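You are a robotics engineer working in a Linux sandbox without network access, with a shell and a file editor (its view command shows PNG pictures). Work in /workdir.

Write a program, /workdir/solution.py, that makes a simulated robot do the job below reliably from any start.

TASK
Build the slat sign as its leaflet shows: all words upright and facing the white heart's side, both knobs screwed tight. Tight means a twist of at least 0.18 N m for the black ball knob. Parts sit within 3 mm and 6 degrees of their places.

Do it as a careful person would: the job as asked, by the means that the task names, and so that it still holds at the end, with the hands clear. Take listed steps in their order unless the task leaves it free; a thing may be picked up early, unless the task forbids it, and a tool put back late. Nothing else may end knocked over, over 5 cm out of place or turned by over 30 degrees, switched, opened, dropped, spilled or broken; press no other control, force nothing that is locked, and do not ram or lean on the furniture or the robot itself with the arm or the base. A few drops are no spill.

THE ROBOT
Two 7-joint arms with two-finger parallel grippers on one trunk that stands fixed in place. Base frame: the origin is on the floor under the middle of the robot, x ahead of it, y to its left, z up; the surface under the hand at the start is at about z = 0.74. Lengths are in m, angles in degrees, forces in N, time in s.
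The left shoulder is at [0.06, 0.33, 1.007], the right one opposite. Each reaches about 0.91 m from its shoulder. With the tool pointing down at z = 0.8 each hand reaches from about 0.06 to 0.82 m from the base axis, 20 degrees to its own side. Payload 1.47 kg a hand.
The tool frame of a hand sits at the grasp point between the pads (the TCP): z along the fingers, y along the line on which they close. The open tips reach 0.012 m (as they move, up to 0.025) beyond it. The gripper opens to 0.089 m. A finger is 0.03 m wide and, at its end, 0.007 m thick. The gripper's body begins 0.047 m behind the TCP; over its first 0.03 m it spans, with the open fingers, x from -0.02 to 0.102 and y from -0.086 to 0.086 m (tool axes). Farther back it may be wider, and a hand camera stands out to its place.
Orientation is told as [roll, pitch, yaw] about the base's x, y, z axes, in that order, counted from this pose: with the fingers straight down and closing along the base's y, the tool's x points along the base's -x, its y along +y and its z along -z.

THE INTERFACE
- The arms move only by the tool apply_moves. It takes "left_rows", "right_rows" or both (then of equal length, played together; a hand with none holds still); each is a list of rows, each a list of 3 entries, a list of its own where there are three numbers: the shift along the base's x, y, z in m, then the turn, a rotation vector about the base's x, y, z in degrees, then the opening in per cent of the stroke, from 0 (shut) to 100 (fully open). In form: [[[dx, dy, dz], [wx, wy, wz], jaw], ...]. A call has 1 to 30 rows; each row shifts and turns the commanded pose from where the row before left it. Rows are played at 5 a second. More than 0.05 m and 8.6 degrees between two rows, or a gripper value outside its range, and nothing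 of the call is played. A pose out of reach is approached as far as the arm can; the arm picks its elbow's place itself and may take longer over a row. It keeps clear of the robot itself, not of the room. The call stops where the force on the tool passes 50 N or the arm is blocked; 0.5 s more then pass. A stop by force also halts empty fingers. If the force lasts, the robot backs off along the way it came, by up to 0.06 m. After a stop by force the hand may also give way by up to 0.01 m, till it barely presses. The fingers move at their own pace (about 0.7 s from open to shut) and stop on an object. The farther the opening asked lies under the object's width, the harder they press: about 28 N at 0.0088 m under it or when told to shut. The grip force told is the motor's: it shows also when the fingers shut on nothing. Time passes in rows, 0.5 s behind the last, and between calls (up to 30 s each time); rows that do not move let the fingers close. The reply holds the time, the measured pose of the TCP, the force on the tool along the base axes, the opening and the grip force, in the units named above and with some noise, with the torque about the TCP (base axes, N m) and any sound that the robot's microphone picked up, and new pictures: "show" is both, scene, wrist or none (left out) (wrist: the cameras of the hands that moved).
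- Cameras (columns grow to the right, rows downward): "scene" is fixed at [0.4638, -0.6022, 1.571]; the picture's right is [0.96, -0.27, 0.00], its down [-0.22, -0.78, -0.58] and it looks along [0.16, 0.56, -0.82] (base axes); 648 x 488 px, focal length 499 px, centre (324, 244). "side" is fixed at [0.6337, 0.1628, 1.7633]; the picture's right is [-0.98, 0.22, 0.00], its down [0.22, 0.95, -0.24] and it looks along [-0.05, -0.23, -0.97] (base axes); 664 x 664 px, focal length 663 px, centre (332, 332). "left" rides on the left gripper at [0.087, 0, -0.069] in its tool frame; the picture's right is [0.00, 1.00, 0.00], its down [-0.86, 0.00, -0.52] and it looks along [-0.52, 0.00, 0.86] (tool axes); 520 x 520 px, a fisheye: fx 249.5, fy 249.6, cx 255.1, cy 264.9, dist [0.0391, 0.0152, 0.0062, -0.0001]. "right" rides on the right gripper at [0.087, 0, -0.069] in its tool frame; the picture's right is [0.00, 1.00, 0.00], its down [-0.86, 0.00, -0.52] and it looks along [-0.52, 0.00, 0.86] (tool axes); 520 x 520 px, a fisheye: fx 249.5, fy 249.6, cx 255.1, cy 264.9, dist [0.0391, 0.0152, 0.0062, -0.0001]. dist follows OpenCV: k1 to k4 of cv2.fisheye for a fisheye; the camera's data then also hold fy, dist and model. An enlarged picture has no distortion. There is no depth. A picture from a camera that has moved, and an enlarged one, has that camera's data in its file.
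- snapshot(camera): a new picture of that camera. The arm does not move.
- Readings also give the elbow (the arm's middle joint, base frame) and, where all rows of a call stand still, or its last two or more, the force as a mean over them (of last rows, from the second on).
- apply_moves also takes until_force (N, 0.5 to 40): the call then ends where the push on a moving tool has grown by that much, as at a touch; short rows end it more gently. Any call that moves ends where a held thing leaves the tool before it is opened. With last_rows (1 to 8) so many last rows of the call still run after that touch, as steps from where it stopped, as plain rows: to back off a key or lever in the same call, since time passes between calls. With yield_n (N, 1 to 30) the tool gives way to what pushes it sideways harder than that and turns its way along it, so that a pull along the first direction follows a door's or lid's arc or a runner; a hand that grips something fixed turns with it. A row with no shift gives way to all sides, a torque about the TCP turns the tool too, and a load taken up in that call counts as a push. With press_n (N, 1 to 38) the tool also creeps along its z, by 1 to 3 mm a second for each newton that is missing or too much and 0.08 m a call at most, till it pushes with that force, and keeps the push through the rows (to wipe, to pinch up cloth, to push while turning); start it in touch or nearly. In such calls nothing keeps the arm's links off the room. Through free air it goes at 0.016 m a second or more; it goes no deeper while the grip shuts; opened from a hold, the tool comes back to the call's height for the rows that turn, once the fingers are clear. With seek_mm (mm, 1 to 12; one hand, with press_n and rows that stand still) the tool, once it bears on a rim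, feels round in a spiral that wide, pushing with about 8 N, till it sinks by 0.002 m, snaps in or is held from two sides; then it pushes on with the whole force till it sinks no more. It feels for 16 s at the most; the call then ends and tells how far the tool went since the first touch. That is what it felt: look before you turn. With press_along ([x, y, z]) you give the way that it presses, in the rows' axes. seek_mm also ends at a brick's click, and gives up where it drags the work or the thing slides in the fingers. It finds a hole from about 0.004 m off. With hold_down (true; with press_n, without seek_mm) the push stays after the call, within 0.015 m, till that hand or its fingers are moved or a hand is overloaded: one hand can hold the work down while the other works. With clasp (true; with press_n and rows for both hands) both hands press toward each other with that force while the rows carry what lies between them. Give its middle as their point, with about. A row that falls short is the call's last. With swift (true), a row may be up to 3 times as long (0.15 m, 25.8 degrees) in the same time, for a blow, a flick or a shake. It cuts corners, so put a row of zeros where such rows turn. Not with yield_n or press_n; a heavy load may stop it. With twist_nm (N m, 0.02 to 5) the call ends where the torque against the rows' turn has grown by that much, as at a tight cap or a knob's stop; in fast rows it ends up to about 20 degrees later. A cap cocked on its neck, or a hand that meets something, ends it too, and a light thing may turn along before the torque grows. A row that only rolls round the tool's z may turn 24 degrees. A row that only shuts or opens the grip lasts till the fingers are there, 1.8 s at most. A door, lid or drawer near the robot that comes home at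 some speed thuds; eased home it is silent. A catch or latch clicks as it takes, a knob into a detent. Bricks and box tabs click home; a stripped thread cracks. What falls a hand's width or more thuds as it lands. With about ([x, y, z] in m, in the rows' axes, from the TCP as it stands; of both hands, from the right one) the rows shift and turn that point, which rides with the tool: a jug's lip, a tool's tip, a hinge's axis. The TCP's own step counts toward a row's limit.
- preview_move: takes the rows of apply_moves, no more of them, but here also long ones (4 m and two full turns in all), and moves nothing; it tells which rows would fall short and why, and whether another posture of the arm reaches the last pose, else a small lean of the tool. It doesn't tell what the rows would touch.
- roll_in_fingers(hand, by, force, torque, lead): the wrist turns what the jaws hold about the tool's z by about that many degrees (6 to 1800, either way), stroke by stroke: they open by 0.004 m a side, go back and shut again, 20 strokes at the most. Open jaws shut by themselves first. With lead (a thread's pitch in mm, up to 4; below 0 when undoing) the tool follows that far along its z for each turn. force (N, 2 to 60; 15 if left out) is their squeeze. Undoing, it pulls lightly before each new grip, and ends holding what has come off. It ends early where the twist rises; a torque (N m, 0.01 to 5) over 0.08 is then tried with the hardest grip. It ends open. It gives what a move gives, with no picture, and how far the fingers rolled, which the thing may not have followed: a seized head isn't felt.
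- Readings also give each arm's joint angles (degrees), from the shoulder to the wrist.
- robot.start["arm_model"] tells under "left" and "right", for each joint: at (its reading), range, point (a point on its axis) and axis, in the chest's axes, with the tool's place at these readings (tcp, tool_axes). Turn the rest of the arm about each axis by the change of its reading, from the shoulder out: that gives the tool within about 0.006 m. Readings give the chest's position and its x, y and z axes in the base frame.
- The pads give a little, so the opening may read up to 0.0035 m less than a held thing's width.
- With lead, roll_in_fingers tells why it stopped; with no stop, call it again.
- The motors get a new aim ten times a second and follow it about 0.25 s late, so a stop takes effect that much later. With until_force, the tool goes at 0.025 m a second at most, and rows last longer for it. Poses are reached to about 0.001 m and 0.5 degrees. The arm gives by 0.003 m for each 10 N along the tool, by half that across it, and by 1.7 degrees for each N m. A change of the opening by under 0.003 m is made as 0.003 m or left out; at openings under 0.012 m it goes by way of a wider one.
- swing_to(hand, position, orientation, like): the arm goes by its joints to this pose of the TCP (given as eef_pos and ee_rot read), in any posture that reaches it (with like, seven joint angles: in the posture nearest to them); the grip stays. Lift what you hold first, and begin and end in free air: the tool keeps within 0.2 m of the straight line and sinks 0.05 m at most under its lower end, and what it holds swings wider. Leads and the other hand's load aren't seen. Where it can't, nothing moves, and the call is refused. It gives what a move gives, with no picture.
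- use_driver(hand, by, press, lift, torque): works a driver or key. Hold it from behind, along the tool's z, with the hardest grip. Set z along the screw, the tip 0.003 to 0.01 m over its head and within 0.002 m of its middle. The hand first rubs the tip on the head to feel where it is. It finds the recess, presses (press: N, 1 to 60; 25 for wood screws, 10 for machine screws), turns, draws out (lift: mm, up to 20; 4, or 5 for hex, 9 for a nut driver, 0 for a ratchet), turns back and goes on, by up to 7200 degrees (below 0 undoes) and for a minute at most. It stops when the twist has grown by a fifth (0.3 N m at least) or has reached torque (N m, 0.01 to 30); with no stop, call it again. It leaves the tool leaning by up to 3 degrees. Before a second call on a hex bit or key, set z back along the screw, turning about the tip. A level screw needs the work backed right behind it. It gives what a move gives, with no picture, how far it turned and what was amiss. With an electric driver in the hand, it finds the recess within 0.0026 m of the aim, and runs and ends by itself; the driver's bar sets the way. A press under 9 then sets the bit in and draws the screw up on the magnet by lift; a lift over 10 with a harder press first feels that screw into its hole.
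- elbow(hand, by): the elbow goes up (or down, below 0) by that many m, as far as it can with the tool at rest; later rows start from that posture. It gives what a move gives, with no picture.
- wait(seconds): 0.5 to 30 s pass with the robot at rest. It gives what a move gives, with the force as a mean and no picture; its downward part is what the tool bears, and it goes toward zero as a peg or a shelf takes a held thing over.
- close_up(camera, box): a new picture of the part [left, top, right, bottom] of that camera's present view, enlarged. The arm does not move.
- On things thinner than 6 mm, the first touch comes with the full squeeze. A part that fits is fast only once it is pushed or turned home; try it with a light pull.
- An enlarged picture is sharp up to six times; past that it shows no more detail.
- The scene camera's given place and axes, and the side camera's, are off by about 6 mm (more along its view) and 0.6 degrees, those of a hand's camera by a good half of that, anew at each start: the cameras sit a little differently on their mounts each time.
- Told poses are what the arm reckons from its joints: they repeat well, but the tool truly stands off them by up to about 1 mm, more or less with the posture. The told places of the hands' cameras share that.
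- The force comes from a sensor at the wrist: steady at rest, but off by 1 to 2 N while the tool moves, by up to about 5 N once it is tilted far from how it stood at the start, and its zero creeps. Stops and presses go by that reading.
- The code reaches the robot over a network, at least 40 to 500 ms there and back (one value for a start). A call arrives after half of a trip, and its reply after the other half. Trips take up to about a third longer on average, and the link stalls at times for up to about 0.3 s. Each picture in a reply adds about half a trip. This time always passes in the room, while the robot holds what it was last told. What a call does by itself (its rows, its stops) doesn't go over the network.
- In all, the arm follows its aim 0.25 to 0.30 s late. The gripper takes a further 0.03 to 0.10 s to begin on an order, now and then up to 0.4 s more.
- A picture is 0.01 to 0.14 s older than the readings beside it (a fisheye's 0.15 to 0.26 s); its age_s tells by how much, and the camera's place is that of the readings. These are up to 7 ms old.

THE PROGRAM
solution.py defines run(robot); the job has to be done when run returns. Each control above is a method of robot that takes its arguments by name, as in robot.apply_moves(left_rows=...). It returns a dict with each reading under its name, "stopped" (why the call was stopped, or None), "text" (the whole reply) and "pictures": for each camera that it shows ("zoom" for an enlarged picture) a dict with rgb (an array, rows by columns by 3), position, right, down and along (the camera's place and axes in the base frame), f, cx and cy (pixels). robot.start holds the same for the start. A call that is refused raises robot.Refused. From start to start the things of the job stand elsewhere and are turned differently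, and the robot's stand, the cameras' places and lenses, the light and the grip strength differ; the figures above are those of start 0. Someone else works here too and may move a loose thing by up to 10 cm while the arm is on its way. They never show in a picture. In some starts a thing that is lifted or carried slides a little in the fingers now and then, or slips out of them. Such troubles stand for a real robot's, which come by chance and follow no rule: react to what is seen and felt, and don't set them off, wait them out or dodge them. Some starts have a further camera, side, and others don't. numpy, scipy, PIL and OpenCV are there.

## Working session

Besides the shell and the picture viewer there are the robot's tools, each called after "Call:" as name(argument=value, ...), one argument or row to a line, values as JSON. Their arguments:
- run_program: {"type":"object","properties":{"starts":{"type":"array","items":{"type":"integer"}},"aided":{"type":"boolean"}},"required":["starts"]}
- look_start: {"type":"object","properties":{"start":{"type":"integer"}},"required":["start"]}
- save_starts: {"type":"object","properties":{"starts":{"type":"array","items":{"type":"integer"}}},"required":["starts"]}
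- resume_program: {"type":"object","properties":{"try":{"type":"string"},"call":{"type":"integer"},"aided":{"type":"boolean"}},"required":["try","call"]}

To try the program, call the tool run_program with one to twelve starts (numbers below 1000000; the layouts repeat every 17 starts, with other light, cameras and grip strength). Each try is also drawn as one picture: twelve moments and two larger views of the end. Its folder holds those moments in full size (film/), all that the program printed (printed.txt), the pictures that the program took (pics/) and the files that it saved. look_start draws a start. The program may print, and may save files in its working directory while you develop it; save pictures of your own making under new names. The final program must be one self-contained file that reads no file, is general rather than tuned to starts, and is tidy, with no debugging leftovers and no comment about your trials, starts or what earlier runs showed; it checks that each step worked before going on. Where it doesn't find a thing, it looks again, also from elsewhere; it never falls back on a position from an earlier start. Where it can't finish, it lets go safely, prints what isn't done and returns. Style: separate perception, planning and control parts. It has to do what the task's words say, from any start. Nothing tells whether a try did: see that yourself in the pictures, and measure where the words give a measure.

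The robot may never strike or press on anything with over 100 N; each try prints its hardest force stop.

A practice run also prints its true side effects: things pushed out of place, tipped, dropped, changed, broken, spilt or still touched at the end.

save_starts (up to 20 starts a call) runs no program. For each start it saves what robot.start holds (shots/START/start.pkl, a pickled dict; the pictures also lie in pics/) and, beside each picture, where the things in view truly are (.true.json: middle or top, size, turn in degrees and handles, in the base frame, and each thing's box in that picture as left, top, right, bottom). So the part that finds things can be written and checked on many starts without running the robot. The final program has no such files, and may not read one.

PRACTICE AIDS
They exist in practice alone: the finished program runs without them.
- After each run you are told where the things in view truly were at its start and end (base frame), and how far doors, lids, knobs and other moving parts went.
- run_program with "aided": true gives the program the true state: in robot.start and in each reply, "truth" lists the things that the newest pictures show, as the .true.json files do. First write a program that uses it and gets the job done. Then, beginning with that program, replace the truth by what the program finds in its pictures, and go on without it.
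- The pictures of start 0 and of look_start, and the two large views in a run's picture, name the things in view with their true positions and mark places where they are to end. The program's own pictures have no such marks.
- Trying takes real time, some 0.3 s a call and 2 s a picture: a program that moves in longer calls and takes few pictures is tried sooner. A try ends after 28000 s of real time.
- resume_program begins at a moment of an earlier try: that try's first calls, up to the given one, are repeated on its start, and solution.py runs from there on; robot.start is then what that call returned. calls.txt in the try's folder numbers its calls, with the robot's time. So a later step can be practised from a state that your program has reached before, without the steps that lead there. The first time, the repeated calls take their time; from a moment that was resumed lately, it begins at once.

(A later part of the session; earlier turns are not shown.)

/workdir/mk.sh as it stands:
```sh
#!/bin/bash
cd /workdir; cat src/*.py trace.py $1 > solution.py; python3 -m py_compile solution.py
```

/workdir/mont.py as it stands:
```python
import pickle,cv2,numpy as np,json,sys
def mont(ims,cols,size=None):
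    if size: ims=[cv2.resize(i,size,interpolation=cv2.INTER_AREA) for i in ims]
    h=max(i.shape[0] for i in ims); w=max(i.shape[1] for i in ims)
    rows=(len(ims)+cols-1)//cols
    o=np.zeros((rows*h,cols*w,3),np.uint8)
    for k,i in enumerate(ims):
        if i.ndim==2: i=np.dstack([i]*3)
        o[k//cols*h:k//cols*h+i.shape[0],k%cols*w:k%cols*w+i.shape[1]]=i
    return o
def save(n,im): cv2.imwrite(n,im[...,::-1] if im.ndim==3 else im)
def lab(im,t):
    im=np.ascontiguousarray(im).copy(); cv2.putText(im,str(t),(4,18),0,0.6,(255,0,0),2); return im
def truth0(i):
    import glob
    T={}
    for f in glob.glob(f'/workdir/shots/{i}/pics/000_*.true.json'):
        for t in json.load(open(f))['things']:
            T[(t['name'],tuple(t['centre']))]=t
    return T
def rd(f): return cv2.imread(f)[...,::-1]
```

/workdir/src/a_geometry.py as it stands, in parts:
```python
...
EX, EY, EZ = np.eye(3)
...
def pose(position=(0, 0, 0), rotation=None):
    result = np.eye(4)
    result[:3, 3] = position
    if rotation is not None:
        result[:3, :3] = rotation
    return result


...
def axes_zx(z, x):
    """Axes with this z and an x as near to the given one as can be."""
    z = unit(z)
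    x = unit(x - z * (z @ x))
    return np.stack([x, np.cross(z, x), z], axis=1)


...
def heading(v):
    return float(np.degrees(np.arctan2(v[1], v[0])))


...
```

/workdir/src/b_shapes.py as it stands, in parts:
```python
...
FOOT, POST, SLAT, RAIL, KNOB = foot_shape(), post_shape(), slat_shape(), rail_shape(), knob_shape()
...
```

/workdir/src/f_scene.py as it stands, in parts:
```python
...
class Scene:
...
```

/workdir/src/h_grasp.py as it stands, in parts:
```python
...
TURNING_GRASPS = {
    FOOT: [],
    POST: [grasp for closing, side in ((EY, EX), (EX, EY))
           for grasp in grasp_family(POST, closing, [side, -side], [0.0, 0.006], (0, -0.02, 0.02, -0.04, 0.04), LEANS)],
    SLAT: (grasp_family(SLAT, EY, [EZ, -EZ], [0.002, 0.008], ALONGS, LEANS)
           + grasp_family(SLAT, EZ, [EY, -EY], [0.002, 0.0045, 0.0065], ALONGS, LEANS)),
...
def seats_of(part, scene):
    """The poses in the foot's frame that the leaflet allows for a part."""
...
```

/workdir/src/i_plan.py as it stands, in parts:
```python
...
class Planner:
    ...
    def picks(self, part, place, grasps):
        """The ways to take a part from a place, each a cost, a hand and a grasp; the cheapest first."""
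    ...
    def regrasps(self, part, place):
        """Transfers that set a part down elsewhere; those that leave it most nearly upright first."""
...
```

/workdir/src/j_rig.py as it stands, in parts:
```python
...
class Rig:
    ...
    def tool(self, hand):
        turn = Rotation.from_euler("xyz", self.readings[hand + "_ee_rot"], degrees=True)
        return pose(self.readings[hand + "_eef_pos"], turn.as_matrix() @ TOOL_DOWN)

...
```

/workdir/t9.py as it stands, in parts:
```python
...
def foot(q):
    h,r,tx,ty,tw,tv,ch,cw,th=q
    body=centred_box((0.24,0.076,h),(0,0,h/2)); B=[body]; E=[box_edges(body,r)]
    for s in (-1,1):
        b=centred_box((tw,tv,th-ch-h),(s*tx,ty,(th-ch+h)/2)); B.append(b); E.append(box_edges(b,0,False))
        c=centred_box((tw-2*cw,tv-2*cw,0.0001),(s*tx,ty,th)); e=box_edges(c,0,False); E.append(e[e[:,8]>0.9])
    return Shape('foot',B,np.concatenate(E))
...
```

```bash
cd /workdir && cat > t24.py <<'E'
from dev import *
FO=pickle.load(open('found.pkl','rb')); k=8
S=Scene(); S.board,S.leaflet,PP=FO[k]; S.foot.pose=PP[0]; part=S.knobs[1]
Pl=Planner(S,ARMS)
for P in PP[-2:]: print(P[:3,3].round(3),P[:3,2].round(2))
print('foot',PP[0][:3,3],heading(PP[0][:3,0]))
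Q=pose(PP[-1][:3,3],axes_zx(PP[-1][:3,2],-EZ)); print(Q.round(2))
for stage in range(2):
    pk=Pl.picks(part,Q,TURNING_GRASPS[KNOB]); print([(h[0],round(heading([-g.tool[2,2],g.tool[0,2]])),round(c,1)) for c,h,g in pk])
    for t in itertools.islice(Pl.regrasps(part,Q),5):
        print(t.hand,t.place[2,:3].round(2),t.place[:3,3].round(3), len(Pl.picks(part,t.place,TURNING_GRASPS[KNOB])), next(Pl.regrasps(part,t.place),None) and next(Pl.regrasps(part,t.place)).place[2,:3].round(2))
    for p in S.posts+S.slats+[S.rail]+S.knobs[:1] if stage==0 else ():
        p.seat=seats_of(p,S)[0]; p.pose=S.foot.pose@p.seat
E
python3 t24.py; ./mk.sh
```

```text
[ 0.465 -0.436  0.754] [ 0. -0.  1.]
[ 0.526 -0.44   0.755] [ 0.05 -0.64 -0.77]
foot [ 0.38270651 -0.10796121  0.74926669] 94.91845892263373
[[-0.06  1.    0.05  0.53]
 [ 0.77  0.08 -0.64 -0.44]
 [-0.64 -0.   -0.77  0.75]
 [ 0.    0.    0.    1.  ]]
[('r', 140, 0.2), ('r', 140, 0.2), ('r', 140, 0.3), ('r', 140, 0.3), ('r', 150, 0.4), ('r', 150, 0.4), ('r', 140, 0.4), ('r', 140, 0.4), ('r', 130, 0.4), ('r', 150, 0.4), ('r', 150, 0.4), ('r', 130, 0.4), ('r', 130, 0.5), ('r', 150, 0.5), ('r', 150, 0.5), ('r', 130, 0.6), ('r', 160, 0.6), ('r', 160, 0.6), ('r', 120, 0.6), ('r', 130, 0.6), ('r', 120, 0.6), ('r', 160, 0.6), ('r', 160, 0.6), ('r', 120, 0.6), ('r', 130, 0.6), ('r', 160, 0.7), ('r', 160, 0.7), ('r', 110, 0.8), ('r', 110, 0.8), ('r', 110, 0.8), ('r', 170, 0.9), ('r', 170, 0.9), ('r', 120, 0.9), ('r', 170, 0.9), ('r', 120, 0.9), ('r', 120, 0.9), ('r', 170, 1.0), ('r', 170, 1.0), ('r', 170, 1.1), ('r', 100, 1.1), ('r', 100, 1.1), ('r', 110, 1.2), ('r', 110, 1.2), ('r', 110, 1.2), ('r', 180, 1.5), ('r', 100, 1.5), ('r', 180, 1.6), ('r', 100, 1.6), ('r', 90, 1.9), ('r', -170, 2.1)]
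[('r', 140, 0.2), ('r', 140, 0.2), ('r', 140, 0.3), ('r', 140, 0.3), ('r', 150, 0.4), ('r', 150, 0.4), ('r', 140, 0.4), ('r', 140, 0.4), ('r', 130, 0.4), ('r', 150, 0.4), ('r', 150, 0.4), ('r', 130, 0.4), ('r', 130, 0.5), ('r', 150, 0.5), ('r', 150, 0.5), ('r', 130, 0.6), ('r', 160, 0.6), ('r', 160, 0.6), ('r', 120, 0.6), ('r', 130, 0.6), ('r', 120, 0.6), ('r', 160, 0.6), ('r', 160, 0.6), ('r', 120, 0.6), ('r', 130, 0.6), ('r', 160, 0.7), ('r', 160, 0.7), ('r', 110, 0.8), ('r', 110, 0.8), ('r', 110, 0.8), ('r', 170, 0.9), ('r', 170, 0.9), ('r', 120, 0.9), ('r', 170, 0.9), ('r', 120, 0.9), ('r', 120, 0.9), ('r', 170, 1.0), ('r', 170, 1.0), ('r', 170, 1.1), ('r', 100, 1.1), ('r', 100, 1.1), ('r', 110, 1.2), ('r', 110, 1.2), ('r', 110, 1.2), ('r', 180, 1.5), ('r', 100, 1.5), ('r', 180, 1.6), ('r', 100, 1.6), ('r', 90, 1.9), ('r', -170, 2.1)]
```

Call:
run_program(
  starts=[0,1,2,12],
  aided=true,
)

```text
start 0: the program crashed; ended at 886 s after 531 calls; force stops 0; side effects: none; picture: runs/010_start0/film.png
truly, at the start (base frame, m): sign foot middle [0.592, -0.068, 0.771], turned 116.0 degrees; grooved post middle [0.632, -0.393, 0.826], turned 75.0 degrees; grooved post middle [0.637, -0.231, 0.826], turned 180.0 degrees; brown slat middle [0.491, 0.257, 0.765], turned 85.0 degrees; green slat middle [0.575, 0.178, 0.765], turned -89.0 degrees; white slat middle [0.405, 0.007, 0.765], turned -144.0 degrees; black slat middle [0.647, 0.179, 0.765], turned 76.0 degrees; top rail middle [0.39, -0.259, 0.756], turned -87.0 degrees; black ball knob middle [0.457, -0.268, 0.764], turned -111.0 degrees; black ball knob middle [0.525, -0.341, 0.764], turned -110.0 degrees; blue project board middle [0.503, -0.068, 0.749], turned -89.0 degrees
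truly, at the end (base frame, m): sign foot middle [0.591, -0.067, 0.771], turned 116.0 degrees; grooved post middle [0.632, -0.152, 0.848], turned 115.0 degrees; grooved post middle [0.55, 0.019, 0.848], turned -64.0 degrees; brown slat middle [0.591, -0.066, 0.787], turned 116.0 degrees; green slat middle [0.591, -0.067, 0.819], turned 116.0 degrees; white slat middle [0.591, -0.067, 0.851], turned 116.0 degrees; black slat middle [0.591, -0.067, 0.883], turned 116.0 degrees; top rail middle [0.419, -0.038, 0.756], turned -120.0 degrees; black ball knob middle [0.457, -0.268, 0.764], turned -111.0 degrees; black ball knob middle [0.525, -0.341, 0.764], turned -110.0 degrees; blue project board middle [0.503, -0.068, 0.749], turned -89.0 degrees
Traceback (most recent call last):
  File "solution.py", line 1846, in run
    builder.build()
    ~~~~~~~~~~~~~^^
  File "solution.py", line 1837, in build
    self.persist(self.build_in, part)
    ~~~~~~~~~~~~^^^^^^^^^^^^^^^^^^^^^
  File "solution.py", line 1825, in persist
    return step(part)
  File "solution.py", line 1802, in build_in
    transfer = next(filter(None, (self.planner.next_transfer(part, part.pose, spare) for spare in range(3))), None)
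  File "solution.py", line 1802, in <genexpr>
    transfer = next(filter(None, (self.planner.next_transfer(part, part.pose, spare) for spare in range(3))), None)
                                  ~~~~~~~~~~~~~~~~~~~~~~~~~~^^^^^^^^^^^^^^^^^^^^^^^^
  File "solution.py", line 1363, in next_transfer
    direct = self.direct_transfer(part, place)
  File "solution.py", line 1313, in direct_transfer
    entry = entry_pose(part, seat, self.scene)
  File "solution.py", line 1183, in entry_pose
    a, b = (apply(post.pose, mouth) for post in sorted(scene.posts, key=lambda post: post.seat[0, 3]))
    ^^^^
  File "solution.py", line 1183, in <genexpr>
    a, b = (apply(post.pose, mouth) for post in sorted(scene.posts, key=lambda post: post.seat[0, 3]))
            ~~~~~^^^^^^^^^^^^^^^^^^
  File "solution.py", line 62, in apply
    return np.asarray(points, float) @ p[:3, :3].T + p[:3, 3]
                                       ~^^^^^^^^
TypeError: 'NoneType' object is not subscriptable

start 1: the program ran to its end; ended at 1124 s after 471 calls; force stops 0; side effects: none; picture: runs/010_start1/film.png
truly, at the start (base frame, m): sign foot middle [0.435, -0.07, 0.771], turned -90.0 degrees; grooved post middle [0.519, -0.341, 0.826], turned -89.0 degrees; grooved post middle [0.469, -0.368, 0.826], turned -118.0 degrees; brown slat middle [0.264, 0.215, 0.765], turned -107.0 degrees; green slat middle [0.584, 0.094, 0.765], turned -100.0 degrees; white slat middle [0.331, 0.114, 0.765], turned 92.0 degrees; black slat middle [0.43, 0.175, 0.765], turned -90.0 degrees; top rail middle [0.3, -0.26, 0.756], turned -88.0 degrees; black ball knob middle [0.404, -0.232, 0.764], turned -151.0 degrees; black ball knob middle [0.467, -0.313, 0.764], turned 170.0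 degrees; blue project board middle [0.415, -0.07, 0.749], turned -90.0 degrees; slat sign leaflet middle [0.75, -0.099, 0.873], turned -80.0 degrees
truly, at the end (base frame, m): sign foot middle [0.436, -0.071, 0.771], turned -91.0 degrees; grooved post middle [0.438, 0.024, 0.848], turned -94.0 degrees; grooved post middle [0.435, -0.166, 0.848], turned 87.0 degrees; brown slat middle [0.436, -0.071, 0.787], turned -90.0 degrees; green slat middle [0.436, -0.071, 0.819], turned -90.0 degrees; white slat middle [0.436, -0.072, 0.851], turned -90.0 degrees; black slat middle [0.436, -0.072, 0.883], turned -90.0 degrees; top rail middle [0.435, -0.072, 0.907], turned -91.0 degrees; black ball knob middle [0.435, -0.166, 0.929], turned 72.0 degrees; black ball knob middle [0.437, 0.024, 0.929], turned -71.0 degrees; tea towel middle [0.558, 0.493, 0.757], its own corners [[0.684, 0.495, 0.742], [0.588, 0.503, 0.741], [0.435, 0.425, 0.741], [0.507, 0.535, 0.755]], 19% lying open

start 2: the program ran to its end; ended at 1052 s after 486 calls; force stops 0; side effects: slats knob is still touched; picture: runs/010_start2/film.png
truly, at the start (base frame, m): sign foot middle [0.486, -0.129, 0.771], turned -55.0 degrees; grooved post middle [0.373, -0.293, 0.826], turned -130.0 degrees; grooved post middle [0.498, -0.304, 0.826], turned 67.0 degrees; brown slat middle [0.364, 0.118, 0.765], turned -89.0 degrees; green slat middle [0.452, 0.184, 0.765], turned 120.0 degrees; white slat middle [0.268, 0.189, 0.765], turned -101.0 degrees; black slat middle [0.553, 0.125, 0.765], turned -100.0 degrees; top rail middle [0.302, -0.318, 0.756], turned -87.0 degrees; black ball knob middle [0.567, -0.323, 0.764], turned -84.0 degrees; black ball knob middle [0.489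, -0.385, 0.764], turned -22.0 degrees; blue project board middle [0.414, -0.126, 0.749], turned -89.0 degrees; slat sign leaflet middle [0.739, -0.002, 0.873], turned -92.0 degrees
truly, at the end (base frame, m): sign foot middle [0.486, -0.128, 0.771], turned -55.0 degrees; grooved post middle [0.431, -0.05, 0.848], turned -55.0 degrees; grooved post middle [0.541, -0.206, 0.848], turned 123.0 degrees; brown slat middle [0.486, -0.128, 0.787], turned -55.0 degrees; green slat middle [0.486, -0.128, 0.819], turned -54.0 degrees; white slat middle [0.486, -0.128, 0.851], turned -54.0 degrees; top rail middle [0.486, -0.129, 0.907], turned -55.0 degrees; black ball knob middle [0.541, -0.206, 0.929], turned -69.0 degrees; black ball knob middle [0.54, -0.206, 0.99], turned -72.0 degrees; blue project board middle [0.414, -0.126, 0.749], turned -89.0 degrees; slat sign leaflet middle [0.739, -0.002, 0.873], turned -92.0 degrees; tea towel middle [0.558, 0.493, 0.757], its own corners [[0.684, 0.495, 0.742], [0.588, 0.503, 0.741], [0.435, 0.425, 0.741], [0.507, 0.535, 0.755]], 19% lying open

start 12: the program ran to its end; ended at 1208 s after 551 calls; force stops 0; side effects: none; picture: runs/010_start12/film.png
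truly, at the start (base frame, m): sign foot middle [0.42, 0.034, 0.771], turned -3.0 degrees; grooved post middle [0.537, -0.329, 0.826], turned -157.0 degrees; grooved post middle [0.531, -0.232, 0.826], turned -99.0 degrees; brown slat middle [0.348, 0.183, 0.765], turned 94.0 degrees; green slat middle [0.48, 0.14, 0.765], turned 165.0 degrees; white slat middle [0.397, 0.278, 0.765], turned 92.0 degrees; black slat middle [0.549, 0.277, 0.765], turned -107.0 degrees; top rail middle [0.288, -0.178, 0.756], turned -90.0 degrees; black ball knob middle [0.372, -0.275, 0.764], turned -156.0 degrees; black ball knob middle [0.551, -0.164, 0.764], turned 159.0 degrees; blue project board middle [0.41, 0.008, 0.749], turned -92.0 degrees; slat sign leaflet middle [0.731, 0.115, 0.873], turned -83.0 degrees
truly, at the end (base frame, m): sign foot middle [0.42, 0.034, 0.771], turned -3.0 degrees; grooved post middle [0.515, 0.029, 0.848], turned 173.0 degrees; grooved post middle [0.325, 0.04, 0.848], turned -6.0 degrees; brown slat middle [0.42, 0.034, 0.787], turned -3.0 degrees; green slat middle [0.42, 0.034, 0.819], turned -3.0 degrees; white slat middle [0.42, 0.034, 0.851], turned -3.0 degrees; black slat middle [0.42, 0.034, 0.883], turned -3.0 degrees; top rail middle [0.42, 0.035, 0.907], turned -3.0 degrees; black ball knob middle [0.325, 0.04, 0.929], turned -90.0 degrees; black ball knob middle [0.515, 0.029, 0.929], turned -131.0 degrees; blue project board middle [0.41, 0.008, 0.749], turned -92.0 degrees; slat sign leaflet middle [0.731, 0.115, 0.873], turned -83.0 degrees
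```

```bash
cd /workdir; cat > s.sh <<'E'
#!/bin/bash
# summary of a log: no call lines
grep -v '^   #\|^      home' runs/$1/out.txt | cut -c1-170
E
chmod +x s.sh; ./s.sh 010_start1
```

```text
calibration [  3.7   0.    2.7   0.3   0.4 748.3] 3448 0.65
calibration [  3.1  -1.6   1.4  -0.5   0.1 748.9] 3600 0.69
  found #38 foot [433.9 -70.  767.7] y90.0 T0.0 ch 0.0mm 0.0deg o0.95 d0.72 f0.92 | err [-1.1 -0.  -3.3] yaw -90.0 tilt 0
  found #38 first post [ 468.1 -367.6  824.3] y-118.6 T0.1 ch 0.1mm 0.1deg o0.95 d0.73 f0.97 | err [-0.9  0.4 -1.7] yaw -118.0 tilt 0
  found #38 second post [ 517.8 -340.7  824. ] y-87.9 T0.2 ch 0.2mm 0.2deg o0.95 d0.72 f0.95 | err [-1.2  0.3 -2. ] yaw -89.0 tilt 0
  found #38 rail [ 298.8 -259.9  755.2] y92.0 T0.3 ch 0.0mm 0.3deg o0.96 d0.78 f0.94 | err [-1.2  0.1 -0.8] yaw -88.0 tilt 0
  found #38 brown slat [263.  215.8 762.8] y73.3 T1.9 ch 0.0mm 1.9deg o0.92 d0.73 f0.96 | err [-1.   0.8 -2.2] yaw -107.0 tilt 0
  found #38 green slat [583.7  94.5 764.3] y-99.7 T2.4 ch 0.0mm 2.4deg o0.88 d0.65 f0.86 | err [-0.3  0.5 -0.7] yaw -100.0 tilt 0
  found #38 white slat [330.3 114.9 764. ] y92.2 T0.9 ch 0.0mm 0.9deg o0.95 d0.74 f0.99 | err [-0.7  0.9 -1. ] yaw 92.0 tilt 0
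  found #38 black slat [429.9 175.7 762.6] y-90.1 T1.9 ch 0.0mm 1.9deg o0.91 d0.64 f0.84 | err [-0.1  0.7 -2.4] yaw -90.0 tilt 0
  found #38 first knob [ 402.7 -231.8  761.2] y0.0 T0.0 ch 0.0mm 0.0deg o0.96 d0.57 f1.00 | err [-1.3  0.2 -2.8] yaw -151.0 tilt 0
  found #38 second knob [ 465.8 -312.9  760.9] y0.0 T0.0 ch 0.0mm 0.0deg o0.94 d0.60 f1.00 | err [-1.2  0.1 -3.1] yaw 170.0 tilt 0
== foot t 41.0 real 140
  exam #45 foot [433.6 -70.9 769.1] y-89.9 T0.0 ch 1.6mm 0.1deg o0.98 d0.86 f0.93 | err [-1.4 -0.9 -1.9] yaw -90.0 tilt 0
== first post t 81.5 real 167
post variants [326. 208. -75.]
  exam #51 first post [ 467.8 -367.6  823.7] y-118.7 T0.0 ch 0.7mm 0.1deg o0.98 d0.80 f0.94 | err [-1.2  0.4 -2.3] yaw -118.0 tilt 0
  refit #54 first post [ 468.9 -367.2  823.7] y-119.0 T0.0 ch 1.2mm 0.4deg o0.95 d0.69 f0.89 | err [-0.1  0.8 -2.3] yaw -118.0 tilt 0
  refit #65 foot [433.7 -70.6 768.2] y-89.9 T0.0 ch 0.9mm 0.0deg o0.98 d0.80 f0.96 | err [-1.3 -0.6 -2.8] yaw -90.0 tilt 0
  held #68 first post [ 434.8 -165.   887. ] y90.0 T0.7 ch 2.3mm 0.8deg o0.95 d0.62 f0.96 | err [-0.2 -1.  -2. ] yaw 90.0 tilt 1
      in hand [ 1.8 -0.4 -1.4][-0.2 -0.7  0.2] [57.0, 57.0]
   tap [0. 0. 0.] sunk 7.5
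  refit #82 foot [433.5 -70.6 768.7] y-90.0 T0.0 ch 0.5mm 0.1deg o0.97 d0.87 f0.94 | err [-1.5 -0.6 -2.3] yaw -90.0 tilt 0
  refit #82 first post [ 433.9 -166.2  845.4] y89.8 T0.4 ch 1.6mm 0.4deg o0.98 d0.79 f0.97 | err [-0.1 -1.2 -2.6] yaw 90.0 tilt 0
  refit #82 first post [ 433.9 -166.2  845.4] y89.8 T0.4 ch 0.0mm 0.0deg o0.98 d0.79 f0.97 | err [-0.1 -1.2 -2.6] yaw 90.0 tilt 0
   seated first post 1.6 0.4 False
== second post t 144.1 real 245
post variants [ 98. -10. -53.]
  exam #88 second post [ 520.  -341.7  824. ] y-90.7 T2.0 ch 5.1mm 3.4deg o0.67 d0.50 f0.92 | err [ 1.  -0.7 -2. ] yaw -89.0 tilt 0
  refit #91 second post [ 520.8 -341.3  824. ] y-93.3 T2.0 ch 0.9mm 2.6deg o0.40 d0.35 f0.74 | err [ 1.8 -0.3 -2. ] yaw -89.0 tilt 0
the second post isn't where it was; looking again
  found #124 foot [433.5 -70.  767.9] y-90.1 T0.0 ch 0.0mm 0.0deg o0.85 d0.56 f0.85 | err [-1.5  0.  -3.1] yaw -90.0 tilt 0
  found #124 second post [ 517.8 -340.7  824.4] y-88.5 T0.3 ch 0.3mm 0.3deg o0.93 d0.73 f0.95 | err [-1.2  0.3 -1.6] yaw -89.0 tilt 0
  found #124 rail [ 298.9 -259.9  755.3] y92.0 T0.2 ch 0.0mm 0.2deg o0.97 d0.76 f0.92 | err [-1.1  0.1 -0.7] yaw -88.0 tilt 0
  found #124 brown slat [262.9 215.6 762.6] y73.1 T1.7 ch 0.0mm 1.7deg o0.97 d0.73 f0.95 | err [-1.1  0.6 -2.4] yaw -107.0 tilt 0
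  found #124 green slat [583.4  94.6 763.5] y-99.8 T1.4 ch 0.0mm 1.4deg o0.89 d0.65 f0.88 | err [-0.6  0.6 -1.5] yaw -100.0 tilt 0
  found #124 white slat [329.8 114.8 763.2] y92.2 T0.7 ch 0.0mm 0.7deg o0.95 d0.74 f0.99 | err [-1.2  0.8 -1.8] yaw 92.0 tilt 0
  found #124 black slat [429.5 175.8 762.5] y-89.8 T0.8 ch 0.0mm 0.8deg o0.92 d0.65 f0.86 | err [-0.5  0.8 -2.5] yaw -90.0 tilt 0
  found #124 first knob [ 402.8 -231.8  761.1] y0.0 T0.0 ch 0.0mm 0.0deg o0.99 d0.59 f1.00 | err [-1.2  0.2 -2.9] yaw -151.0 tilt 0
  found #124 second knob [ 465.7 -312.6  761. ] y0.0 T0.0 ch 0.0mm 0.0deg o0.98 d0.56 f1.00 | err [-1.3  0.4 -3. ] yaw 170.0 tilt 0
== second post t 206.8 real 355
post variants [165.  64. -82.]
  exam #131 second post [ 518.  -341.1  823.9] y-89.3 T0.0 ch 0.7mm 0.8deg o0.82 d0.58 f0.94 | err [-1.  -0.1 -2.1] yaw -89.0 tilt 0
  refit #134 second post [ 518.3 -340.8  823.9] y-89.2 T0.0 ch 0.5mm 0.1deg o0.96 d0.70 f0.78 | err [-0.7  0.2 -2.1] yaw -89.0 tilt 0
  refit #145 foot [433.  -70.7 768.5] y-90.0 T0.0 ch 1.0mm 0.1deg o0.98 d0.82 f0.97 | err [-2.  -0.7 -2.5] yaw -90.0 tilt 0
  refit #145 first post [ 433.2 -165.7  846. ] y90.2 T0.3 ch 0.6mm 0.4deg o0.98 d0.85 f0.98 | err [-0.8 -0.7 -2. ] yaw 90.0 tilt 0
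  held #148 second post [432.8  24.1 887.9] y-89.5 T0.3 ch 0.7mm 0.9deg o0.95 d0.66 f0.93 | err [-0.2  0.1 -2.1] yaw -90.0 tilt 0
      in hand [-0.7 -0.1 -0.2][0.1 0.4 0.8] [53.0, 55.0]
   tap [0. 0. 0.] sunk 7.2
  refit #162 foot [433.2 -70.7 768.6] y-90.0 T0.0 ch 0.2mm 0.1deg o0.94 d0.87 f0.94 | err [-1.8 -0.7 -2.4] yaw -90.0 tilt 0
  refit #162 first post [ 433.3 -165.7  845.8] y90.2 T0.3 ch 0.4mm 0.1deg o0.98 d0.85 f0.97 | err [-0.7 -0.7 -2.2] yaw 90.0 tilt 0
  refit #162 second post [433.8  24.7 845.7] y-90.4 T0.2 ch 1.2mm 0.5deg o0.97 d0.80 f0.92 | err [-1.2 -0.3 -2.3] yaw -90.0 tilt 0
  refit #162 second post [433.8  24.7 845.7] y-90.4 T0.2 ch 0.0mm 0.0deg o0.97 d0.80 f0.92 | err [-1.2 -0.3 -2.3] yaw -90.0 tilt 0
   seated second post 1.2 0.5 False
== brown slat t 296.1 real 456
word matches [0.27 0.19 0.88 0.  ]
  exam #169 brown slat [263.5 215.2 764.1] y-106.6 T0.0 ch 1.6mm 179.7deg o0.96 d0.71 f0.97 | err [-0.5  0.2 -0.9] yaw -107.0 tilt 0
  refit #173 brown slat [264.1 212.7 764.1] y-106.9 T0.0 ch 2.6mm 0.3deg o0.93 d0.83 f1.00 | err [ 0.1 -2.3 -0.9] yaw -107.0 tilt 0
  refit #184 foot [433.5 -71.2 768.4] y-89.9 T0.0 ch 0.6mm 0.0deg o0.96 d0.96 f0.98 | err [-1.5 -1.2 -2.6] yaw -90.0 tilt 0
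  refit #184 first post [ 433.7 -166.5  845.4] y90.2 T0.2 ch 0.4mm 0.2deg o0.91 d0.83 f0.95 | err [-0.3 -1.5 -2.6] yaw 90.0 tilt 0
  refit #184 second post [434.   24.1 845.7] y-90.2 T0.1 ch 0.3mm 0.3deg o0.98 d0.82 f0.99 | err [-1.  -0.9 -2.3] yaw -90.0 tilt 0
  held #187 brown slat [434.3 -70.9 933.9] y-89.5 T0.9 ch 1.0mm 0.9deg o0.74 d0.72 f1.00 | err [ 0.3 -1.9 -2.1] yaw -90.0 tilt 0
      in hand [-0.5  0.4 -0.8][0.8 0.1 0.4] [29.0, 29.0]
   tap [0. 0. 0.] sunk 8.3
  refit #201 foot [433.8 -71.  767.5] y-90.0 T0.0 ch 1.0mm 0.0deg o0.96 d0.90 f0.97 | err [-1.2 -1.  -3.5] yaw -90.0 tilt 0
  refit #201 first post [ 434.2 -166.6  844.6] y89.9 T0.2 ch 0.5mm 0.5deg o0.98 d0.79 f0.98 | err [ 0.2 -1.6 -3.4] yaw 90.0 tilt 0
  refit #201 second post [433.7  24.2 844.9] y-90.4 T0.5 ch 1.4mm 0.5deg o0.98 d0.82 f0.94 | err [-1.3 -0.8 -3.1] yaw -90.0 tilt 0
  refit #201 brown slat [433.8 -71.  784.4] y-90.0 T0.0 ch 0.2mm 0.0deg o0.82 d0.70 f0.95 | err [-1.2 -1.  -2.6] yaw -90.0 tilt 0
   seated brown slat 0.2 0.0 0.79
== green slat t 369.4 real 536
word matches [0.   0.22 0.   0.91]
  exam #208 green slat [583.3  94.8 763.6] y-99.5 T0.0 ch 0.2mm 0.3deg o0.97 d0.73 f0.96 | err [-0.7  0.8 -1.4] yaw -100.0 tilt 0
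  refit #211 green slat [583.2  95.1 763.6] y-99.7 T0.0 ch 0.3mm 0.1deg o0.90 d0.83 f1.00 | err [-0.8  1.1 -1.4] yaw -100.0 tilt 0
  refit #222 foot [434.2 -69.1 768.5] y-90.1 T0.0 ch 2.2mm 0.2deg o0.90 d0.88 f0.97 | err [-0.8  0.9 -2.5] yaw -90.0 tilt 0
  refit #222 first post [ 433.9 -164.6  845.7] y90.1 T0.1 ch 0.5mm 0.4deg o0.97 d0.84 f0.99 | err [-0.1  0.4 -2.3] yaw 90.0 tilt 0
  refit #222 second post [434.3  25.8 845.9] y-90.3 T0.2 ch 0.6mm 0.6deg o0.93 d0.79 f0.76 | err [-0.7  0.8 -2.1] yaw -90.0 tilt 0
  held #225 green slat [433.8 -69.7 933.7] y-90.0 T0.4 ch 1.1mm 0.3deg o0.86 d0.72 f1.00 | err [-0.2  0.3 -2.3] yaw -90.0 tilt 0
      in hand [ 0.2 -0.4 -1. ][0.1 0.3 0.1] [41.0, 40.0]
   tap [0. 0. 0.] sunk 8.7
  refit #239 foot [434.2 -69.2 768.2] y-90.1 T0.0 ch 0.3mm 0.0deg o0.93 d0.81 f0.84 | err [-0.8  0.8 -2.8] yaw -90.0 tilt 0
  refit #239 first post [ 434.6 -164.3  845.6] y88.9 T0.5 ch 1.4mm 1.3deg o0.98 d0.77 f0.96 | err [-0.4  0.7 -2.4] yaw 89.0 tilt 0
  refit #239 second post [433.9  25.7 845.9] y-89.7 T0.4 ch 1.0mm 0.8deg o0.88 d0.74 f0.96 | err [-1.1  0.7 -2.1] yaw -90.0 tilt 0
  refit #239 green slat [434.2 -69.2 817.9] y-90.1 T0.0 ch 0.7mm 0.0deg o0.97 d0.78 f0.95 | err [-0.8  1.8 -1.1] yaw -90.0 tilt 0
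   seated green slat 0.7 0.0 0.78
== white slat t 431.9 real 610
word matches [0.   0.   0.18 0.83]
  exam #245 white slat [330.6 114.7 764.3] y92.4 T0.0 ch 1.4mm 0.2deg o0.97 d0.77 f0.97 | err [-0.4  0.7 -0.7] yaw 92.0 tilt 0
  refit #249 white slat [331.1 112.  764.3] y92.1 T0.0 ch 2.7mm 0.2deg o0.95 d0.79 f1.00 | err [ 0.1 -2.  -0.7] yaw 92.0 tilt 0
  refit #260 foot [433.  -70.1 768. ] y-90.0 T0.0 ch 1.5mm 0.0deg o0.94 d0.87 f0.98 | err [-2.  -0.1 -3. ] yaw -90.0 tilt 0
  refit #260 first post [ 433.6 -165.2  845.7] y88.8 T0.1 ch 0.8mm 0.6deg o0.98 d0.79 f1.00 | err [-1.4 -0.2 -2.3] yaw 89.0 tilt 0
  refit #260 second post [433.5  25.1 845.5] y-89.8 T0.3 ch 1.3mm 0.4deg o0.98 d0.78 f0.84 | err [-1.5  0.1 -2.5] yaw -90.0 tilt 0
  held #263 white slat [433.6 -68.8 935.7] y-89.9 T1.7 ch 1.5mm 1.7deg o0.81 d0.84 f0.94 | err [-0.4  1.2  0.7] yaw -90.0 tilt 1
      in hand [-1.1 -0.1  0.9][ 0.1 -1.7  0.2] [25.0, 26.0]
   tap [0. 0. 0.] sunk 7.9
  refit #277 foot [433.2 -70.7 768.3] y-90.0 T0.0 ch 0.8mm 0.1deg o0.93 d0.86 f0.91 | err [-1.8 -0.7 -2.7] yaw -90.0 tilt 0
  refit #277 first post [ 434.2 -165.5  845.7] y88.8 T0.4 ch 1.2mm 0.5deg o0.98 d0.72 f0.98 | err [-0.8 -0.5 -2.3] yaw 89.0 tilt 0
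  refit #277 second post [433.5  24.6 845.5] y-89.7 T0.2 ch 0.3mm 0.1deg o0.83 d0.78 f0.98 | err [-1.5 -0.4 -2.5] yaw -90.0 tilt 0
  refit #277 white slat [433.2 -70.7 849.8] y-90.0 T0.0 ch 0.5mm 0.0deg o0.97 d0.75 f1.00 | err [-1.8  0.3 -1.2] yaw -90.0 tilt 0
   seated white slat 0.5 0.0 0.77
== black slat t 496.4 real 687
word matches [0.   0.12 0.04 0.77]
  exam #284 black slat [429.5 175.6 763.9] y-89.7 T0.0 ch 1.4mm 0.2deg o0.84 d0.63 f0.88 | err [-0.5  0.6 -1.1] yaw -90.0 tilt 0
  refit #287 black slat [429.1 175.8 763.9] y-90.0 T0.0 ch 0.5mm 0.3deg o0.91 d0.80 f1.00 | err [-0.9  0.8 -1.1] yaw -90.0 tilt 0
  refit #298 foot [434.7 -69.2 771. ] y-89.9 T0.0 ch 3.5mm 0.1deg o0.67 d0.52 f0.95 | err [-0.3  0.8  0. ] yaw -90.0 tilt 0
  refit #298 first post [ 434.1 -164.6  846.1] y89.7 T0.2 ch 3.4mm 1.0deg o0.95 d0.77 f0.99 | err [-0.9  0.4 -1.9] yaw 89.0 tilt 0
  refit #298 second post [434.4  25.2 846.3] y-89.9 T0.0 ch 2.1mm 0.4deg o0.85 d0.70 f0.90 | err [-0.6  0.2 -1.7] yaw -90.0 tilt 0
  held #301 black slat [433.9 -68.9 933.9] y-89.6 T0.6 ch 1.5mm 0.6deg o0.85 d0.78 f0.97 | err [-1.1  1.1 -0.1] yaw -90.0 tilt 0
      in hand [-0.3 -0.7 -1.2][-0.1  0.5  0.3] [44.0, -4.0]
   tap [0. 0. 0.] sunk 8.6
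  refit #315 foot [434.2 -69.1 768.1] y-90.0 T0.0 ch 2.9mm 0.1deg o0.94 d0.86 f0.86 | err [-0.8  0.9 -2.9] yaw -90.0 tilt 0
  refit #315 first post [ 434.8 -164.3  845.6] y89.3 T0.7 ch 3.3mm 0.9deg o0.93 d0.80 f0.97 | err [-0.2  0.7 -2.4] yaw 89.0 tilt 0
  refit #315 second post [433.8  25.7 845.9] y-89.9 T0.4 ch 2.6mm 0.4deg o0.84 d0.76 f0.99 | err [-1.2  0.7 -2.1] yaw -90.0 tilt 0
  refit #315 black slat [434.2 -69.1 881.8] y-90.0 T0.0 ch 0.7mm 0.0deg o0.97 d0.69 f0.86 | err [-0.8  1.9 -1.2] yaw -90.0 tilt 1
   seated black slat 0.7 0.0 0.72
== rail t 561.1 real 765
  exam #322 rail [ 298.6 -259.8  754.6] y92.1 T0.0 ch 0.8mm 0.1deg o0.98 d0.82 f0.98 | err [-1.4  0.2 -1.4] yaw -88.0 tilt 0
  refit #326 rail [ 299.5 -259.2  754.6] y92.0 T0.0 ch 1.1mm 0.1deg o0.96 d0.89 f0.98 | err [-0.5  0.8 -1.4] yaw -88.0 tilt 0
  refit #337 foot [434.2 -69.1 768.1] y-89.9 T0.0 ch 0.0mm 0.1deg o0.86 d0.93 f0.99 | err [-0.8  0.9 -2.9] yaw -90.0 tilt 0
  refit #337 first post [ 434.3 -164.6  845.5] y89.5 T0.1 ch 1.6mm 0.6deg o0.96 d0.79 f1.00 | err [-0.7  0.4 -2.5] yaw 89.0 tilt 0
  refit #337 second post [434.1  25.5 846. ] y-89.3 T0.2 ch 1.4mm 0.8deg o0.69 d0.54 f0.84 | err [-0.9  0.5 -2. ] yaw -90.0 tilt 0
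  held #340 rail [433.2 -69.9 947.3] y90.0 T0.9 ch 3.0mm 0.9deg o0.72 d0.67 f0.99 | err [-0.8  0.1 -4.7] yaw -90.0 tilt 0
      in hand [-0.4  0.3 -2.9][-0.7  0.6 -0.1] [36.0, 40.0]
   tap [0. 0. 0.] sunk 7.6
  refit #352 foot [434.2 -69.4 767.8] y-90.0 T0.0 ch 0.5mm 0.1deg o0.92 d0.89 f0.87 | err [-0.8  0.6 -3.2] yaw -90.0 tilt 0
  refit #352 first post [ 434.6 -164.5  844.8] y89.1 T0.5 ch 1.3mm 0.6deg o0.86 d0.76 f0.98 | err [-0.4  0.5 -3.2] yaw 89.0 tilt 0
  refit #352 second post [434.3  25.7 846.6] y-90.0 T0.4 ch 1.5mm 0.8deg o0.68 d0.68 f0.99 | err [-0.7  0.7 -1.4] yaw -90.0 tilt 0
  refit #352 rail [434.4 -69.7 905.6] y90.1 T0.4 ch 0.4mm 0.4deg o0.84 d0.73 f0.97 | err [-0.6  0.3 -1.4] yaw -90.0 tilt 0
  refit #352 rail [434.4 -69.7 905.6] y90.1 T0.4 ch 0.0mm 0.0deg o0.84 d0.73 f0.97 | err [-0.6  0.3 -1.4] yaw -90.0 tilt 0
   seated rail 0.4 0.4 False
== first knob t 623.5 real 827
knob variants (0.59, 2) [(0.42, 53), (0.4, 54)]
  exam #362 first knob [ 402.5 -231.7  762. ] y0.6 T0.0 ch 0.9mm 0.6deg o0.96 d0.78 f1.00 | err [-1.5  0.3 -2. ] yaw -151.0 tilt 0
  refit #366 first knob [ 403.8 -231.6  762. ] y-0.4 T0.0 ch 1.3mm 0.4deg o0.94 d0.93 f1.00 | err [-0.2  0.4 -2. ] yaw -151.0 tilt 0
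  held #374 first knob [274.   -9.2 792.6] y-119.9 T0.1 ch 0.6mm 0.0deg o0.86 d0.88 f1.00 | err [-1.   0.8 -2.4] yaw 90.0 tilt 0
      in hand [-0.4 -0.4 -0.2][0. 0. 0.] [30.0, 30.0]
knob variants (0.88, 1) [(0.59, 50), (0.56, 179)]
  exam #388 first knob [274.9 -10.1 762.5] y0.1 T0.0 ch 0.8mm 120.0deg o0.98 d0.75 f1.00 | err [-0.1  0.9 -1.5] yaw 90.0 tilt 0
  refit #392 first knob [274.6 -12.2 762.5] y-3.0 T0.0 ch 2.2mm 3.0deg o0.93 d0.77 f1.00 | err [-0.4 -1.2 -1.5] yaw 90.0 tilt 0
  refit #403 foot [433.8 -70.9 768.5] y-89.9 T0.0 ch 1.7mm 0.0deg o0.96 d0.94 f0.94 | err [-1.2 -0.9 -2.5] yaw -90.0 tilt 0
  refit #403 first post [ 434.3 -166.   845.3] y89.2 T0.1 ch 0.8mm 0.6deg o0.90 d0.72 f0.94 | err [-0.7 -1.  -2.7] yaw 89.0 tilt 0
  refit #403 second post [433.9  23.9 845.5] y-89.8 T0.2 ch 2.0mm 0.4deg o0.83 d0.82 f0.97 | err [-1.1 -1.1 -2.5] yaw -90.0 tilt 0
  refit #403 rail [434.1 -71.  905.7] y90.1 T0.4 ch 0.7mm 0.6deg o0.98 d0.76 f1.00 | err [-0.9 -1.  -1.3] yaw -90.0 tilt 0
  held #406 first knob [ 434.5 -166.   956.8] y-0.1 T0.3 ch 0.2mm 0.0deg o0.80 d0.68 f1.00 | err [-0.5 -1.  -1.2] yaw 93.0 tilt 0
      in hand [0.  0.1 0.2][0. 0. 0.] [20.0, 20.0]
   tap [0. 0. 0.] sunk 3.3
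  refit #425 foot [433.3 -70.7 768.2] y-90.0 T0.0 ch 0.6mm 0.0deg o0.96 d0.88 f0.88 | err [-1.7 -0.7 -2.8] yaw -90.0 tilt 0
  refit #425 first post [ 434.3 -165.   845. ] y86.5 T0.1 ch 1.1mm 2.7deg o0.88 d0.70 f0.97 | err [-0.7  0.  -3. ] yaw 87.0 tilt 0
  refit #425 second post [434.   24.5 847. ] y-90.0 T0.6 ch 1.8mm 0.4deg o0.77 d0.77 f0.98 | err [-1.  -0.5 -1. ] yaw -90.0 tilt 0
  refit #425 rail [433.1 -71.4 905.9] y90.0 T0.1 ch 0.9mm 0.4deg o0.86 d0.77 f1.00 | err [-0.9 -0.4 -1.1] yaw -90.0 tilt 0
  refit #425 first knob [ 434.8 -165.2  927.1] y0.0 T0.0 ch 1.6mm 0.0deg o0.77 d0.76 f1.00 | err [-0.2 -0.2 -1.9] yaw 72.0 tilt 0
   seated first knob 1.6 0.0 False
== second knob t 898.5 real 1180
knob variants (0.77, 6) [(0.54, 52), (0.53, 90)]
  exam #434 second knob [ 465.6 -312.4  761.6] y1.3 T4.7 ch 0.6mm 4.8deg o0.80 d0.67 f1.00 | err [-1.4  0.6 -2.4] yaw 170.0 tilt 0
  refit #437 second knob [ 465.7 -312.8  761.6] y-47.9 T4.7 ch 0.4mm 0.3deg o0.93 d0.76 f1.00 | err [-1.3  0.2 -2.4] yaw 170.0 tilt 0
  refit #448 foot [434.1 -71.6 766.9] y-90.0 T0.0 ch 1.8mm 0.0deg o0.86 d0.84 f0.98 | err [-0.9 -1.6 -4.1] yaw -90.0 tilt 0
  refit #448 first post [ 435.  -165.8  843.6] y86.5 T0.1 ch 0.0mm 0.0deg o0.00 d0.00 f0.00 | err [ 0.  -0.8 -4.4] yaw 87.0 tilt 0
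  refit #448 second post [434.6  23.6 846.2] y-89.7 T0.2 ch 0.6mm 0.5deg o0.95 d0.85 f1.00 | err [-0.4 -1.4 -1.8] yaw -90.0 tilt 0
  refit #448 rail [434.2 -72.7 906.4] y90.1 T0.9 ch 2.0mm 0.9deg o0.92 d0.64 f0.98 | err [ 0.2 -1.7 -0.6] yaw -90.0 tilt 0
  held #451 second knob [434.8  25.9 960.3] y90.2 T0.0 ch 3.3mm 0.0deg o0.91 d0.76 f0.99 | err [-0.2  0.9 -0.7] yaw -53.0 tilt 5
      in hand [ 2.1 -0.   2.6][0. 0. 0.] [28.0, 28.0]
   tap [0. 0. 0.] sunk 2.5
  refit #470 foot [435.1 -72.1 768.5] y-90.7 T0.0 ch 1.9mm 0.7deg o0.93 d0.84 f0.90 | err [-0.9 -1.1 -2.5] yaw -91.0 tilt 0
  refit #470 first post [ 434.6 -166.7  840.7] y86.6 T0.0 ch 4.5mm 0.9deg o0.88 d0.76 f0.94 | err [-0.4 -0.7 -7.3] yaw 87.0 tilt 0
  refit #470 second post [436.4  22.7 847.4] y-94.4 T0.2 ch 0.4mm 4.0deg o0.83 d0.84 f0.98 | err [-1.6 -1.3 -0.6] yaw -94.0 tilt 0
  refit #470 rail [434.5 -72.9 905.8] y89.3 T0.3 ch 2.3mm 0.9deg o0.94 d0.81 f1.00 | err [-0.5 -0.9 -1.2] yaw -91.0 tilt 0
  refit #470 second knob [435.7  22.9 928.2] y89.3 T0.0 ch 0.7mm 0.0deg o0.83 d0.59 f1.00 | err [-1.3 -1.1 -0.8] yaw -71.0 tilt 0
   seated second knob 0.7 0.0 False
The sign is built.
```

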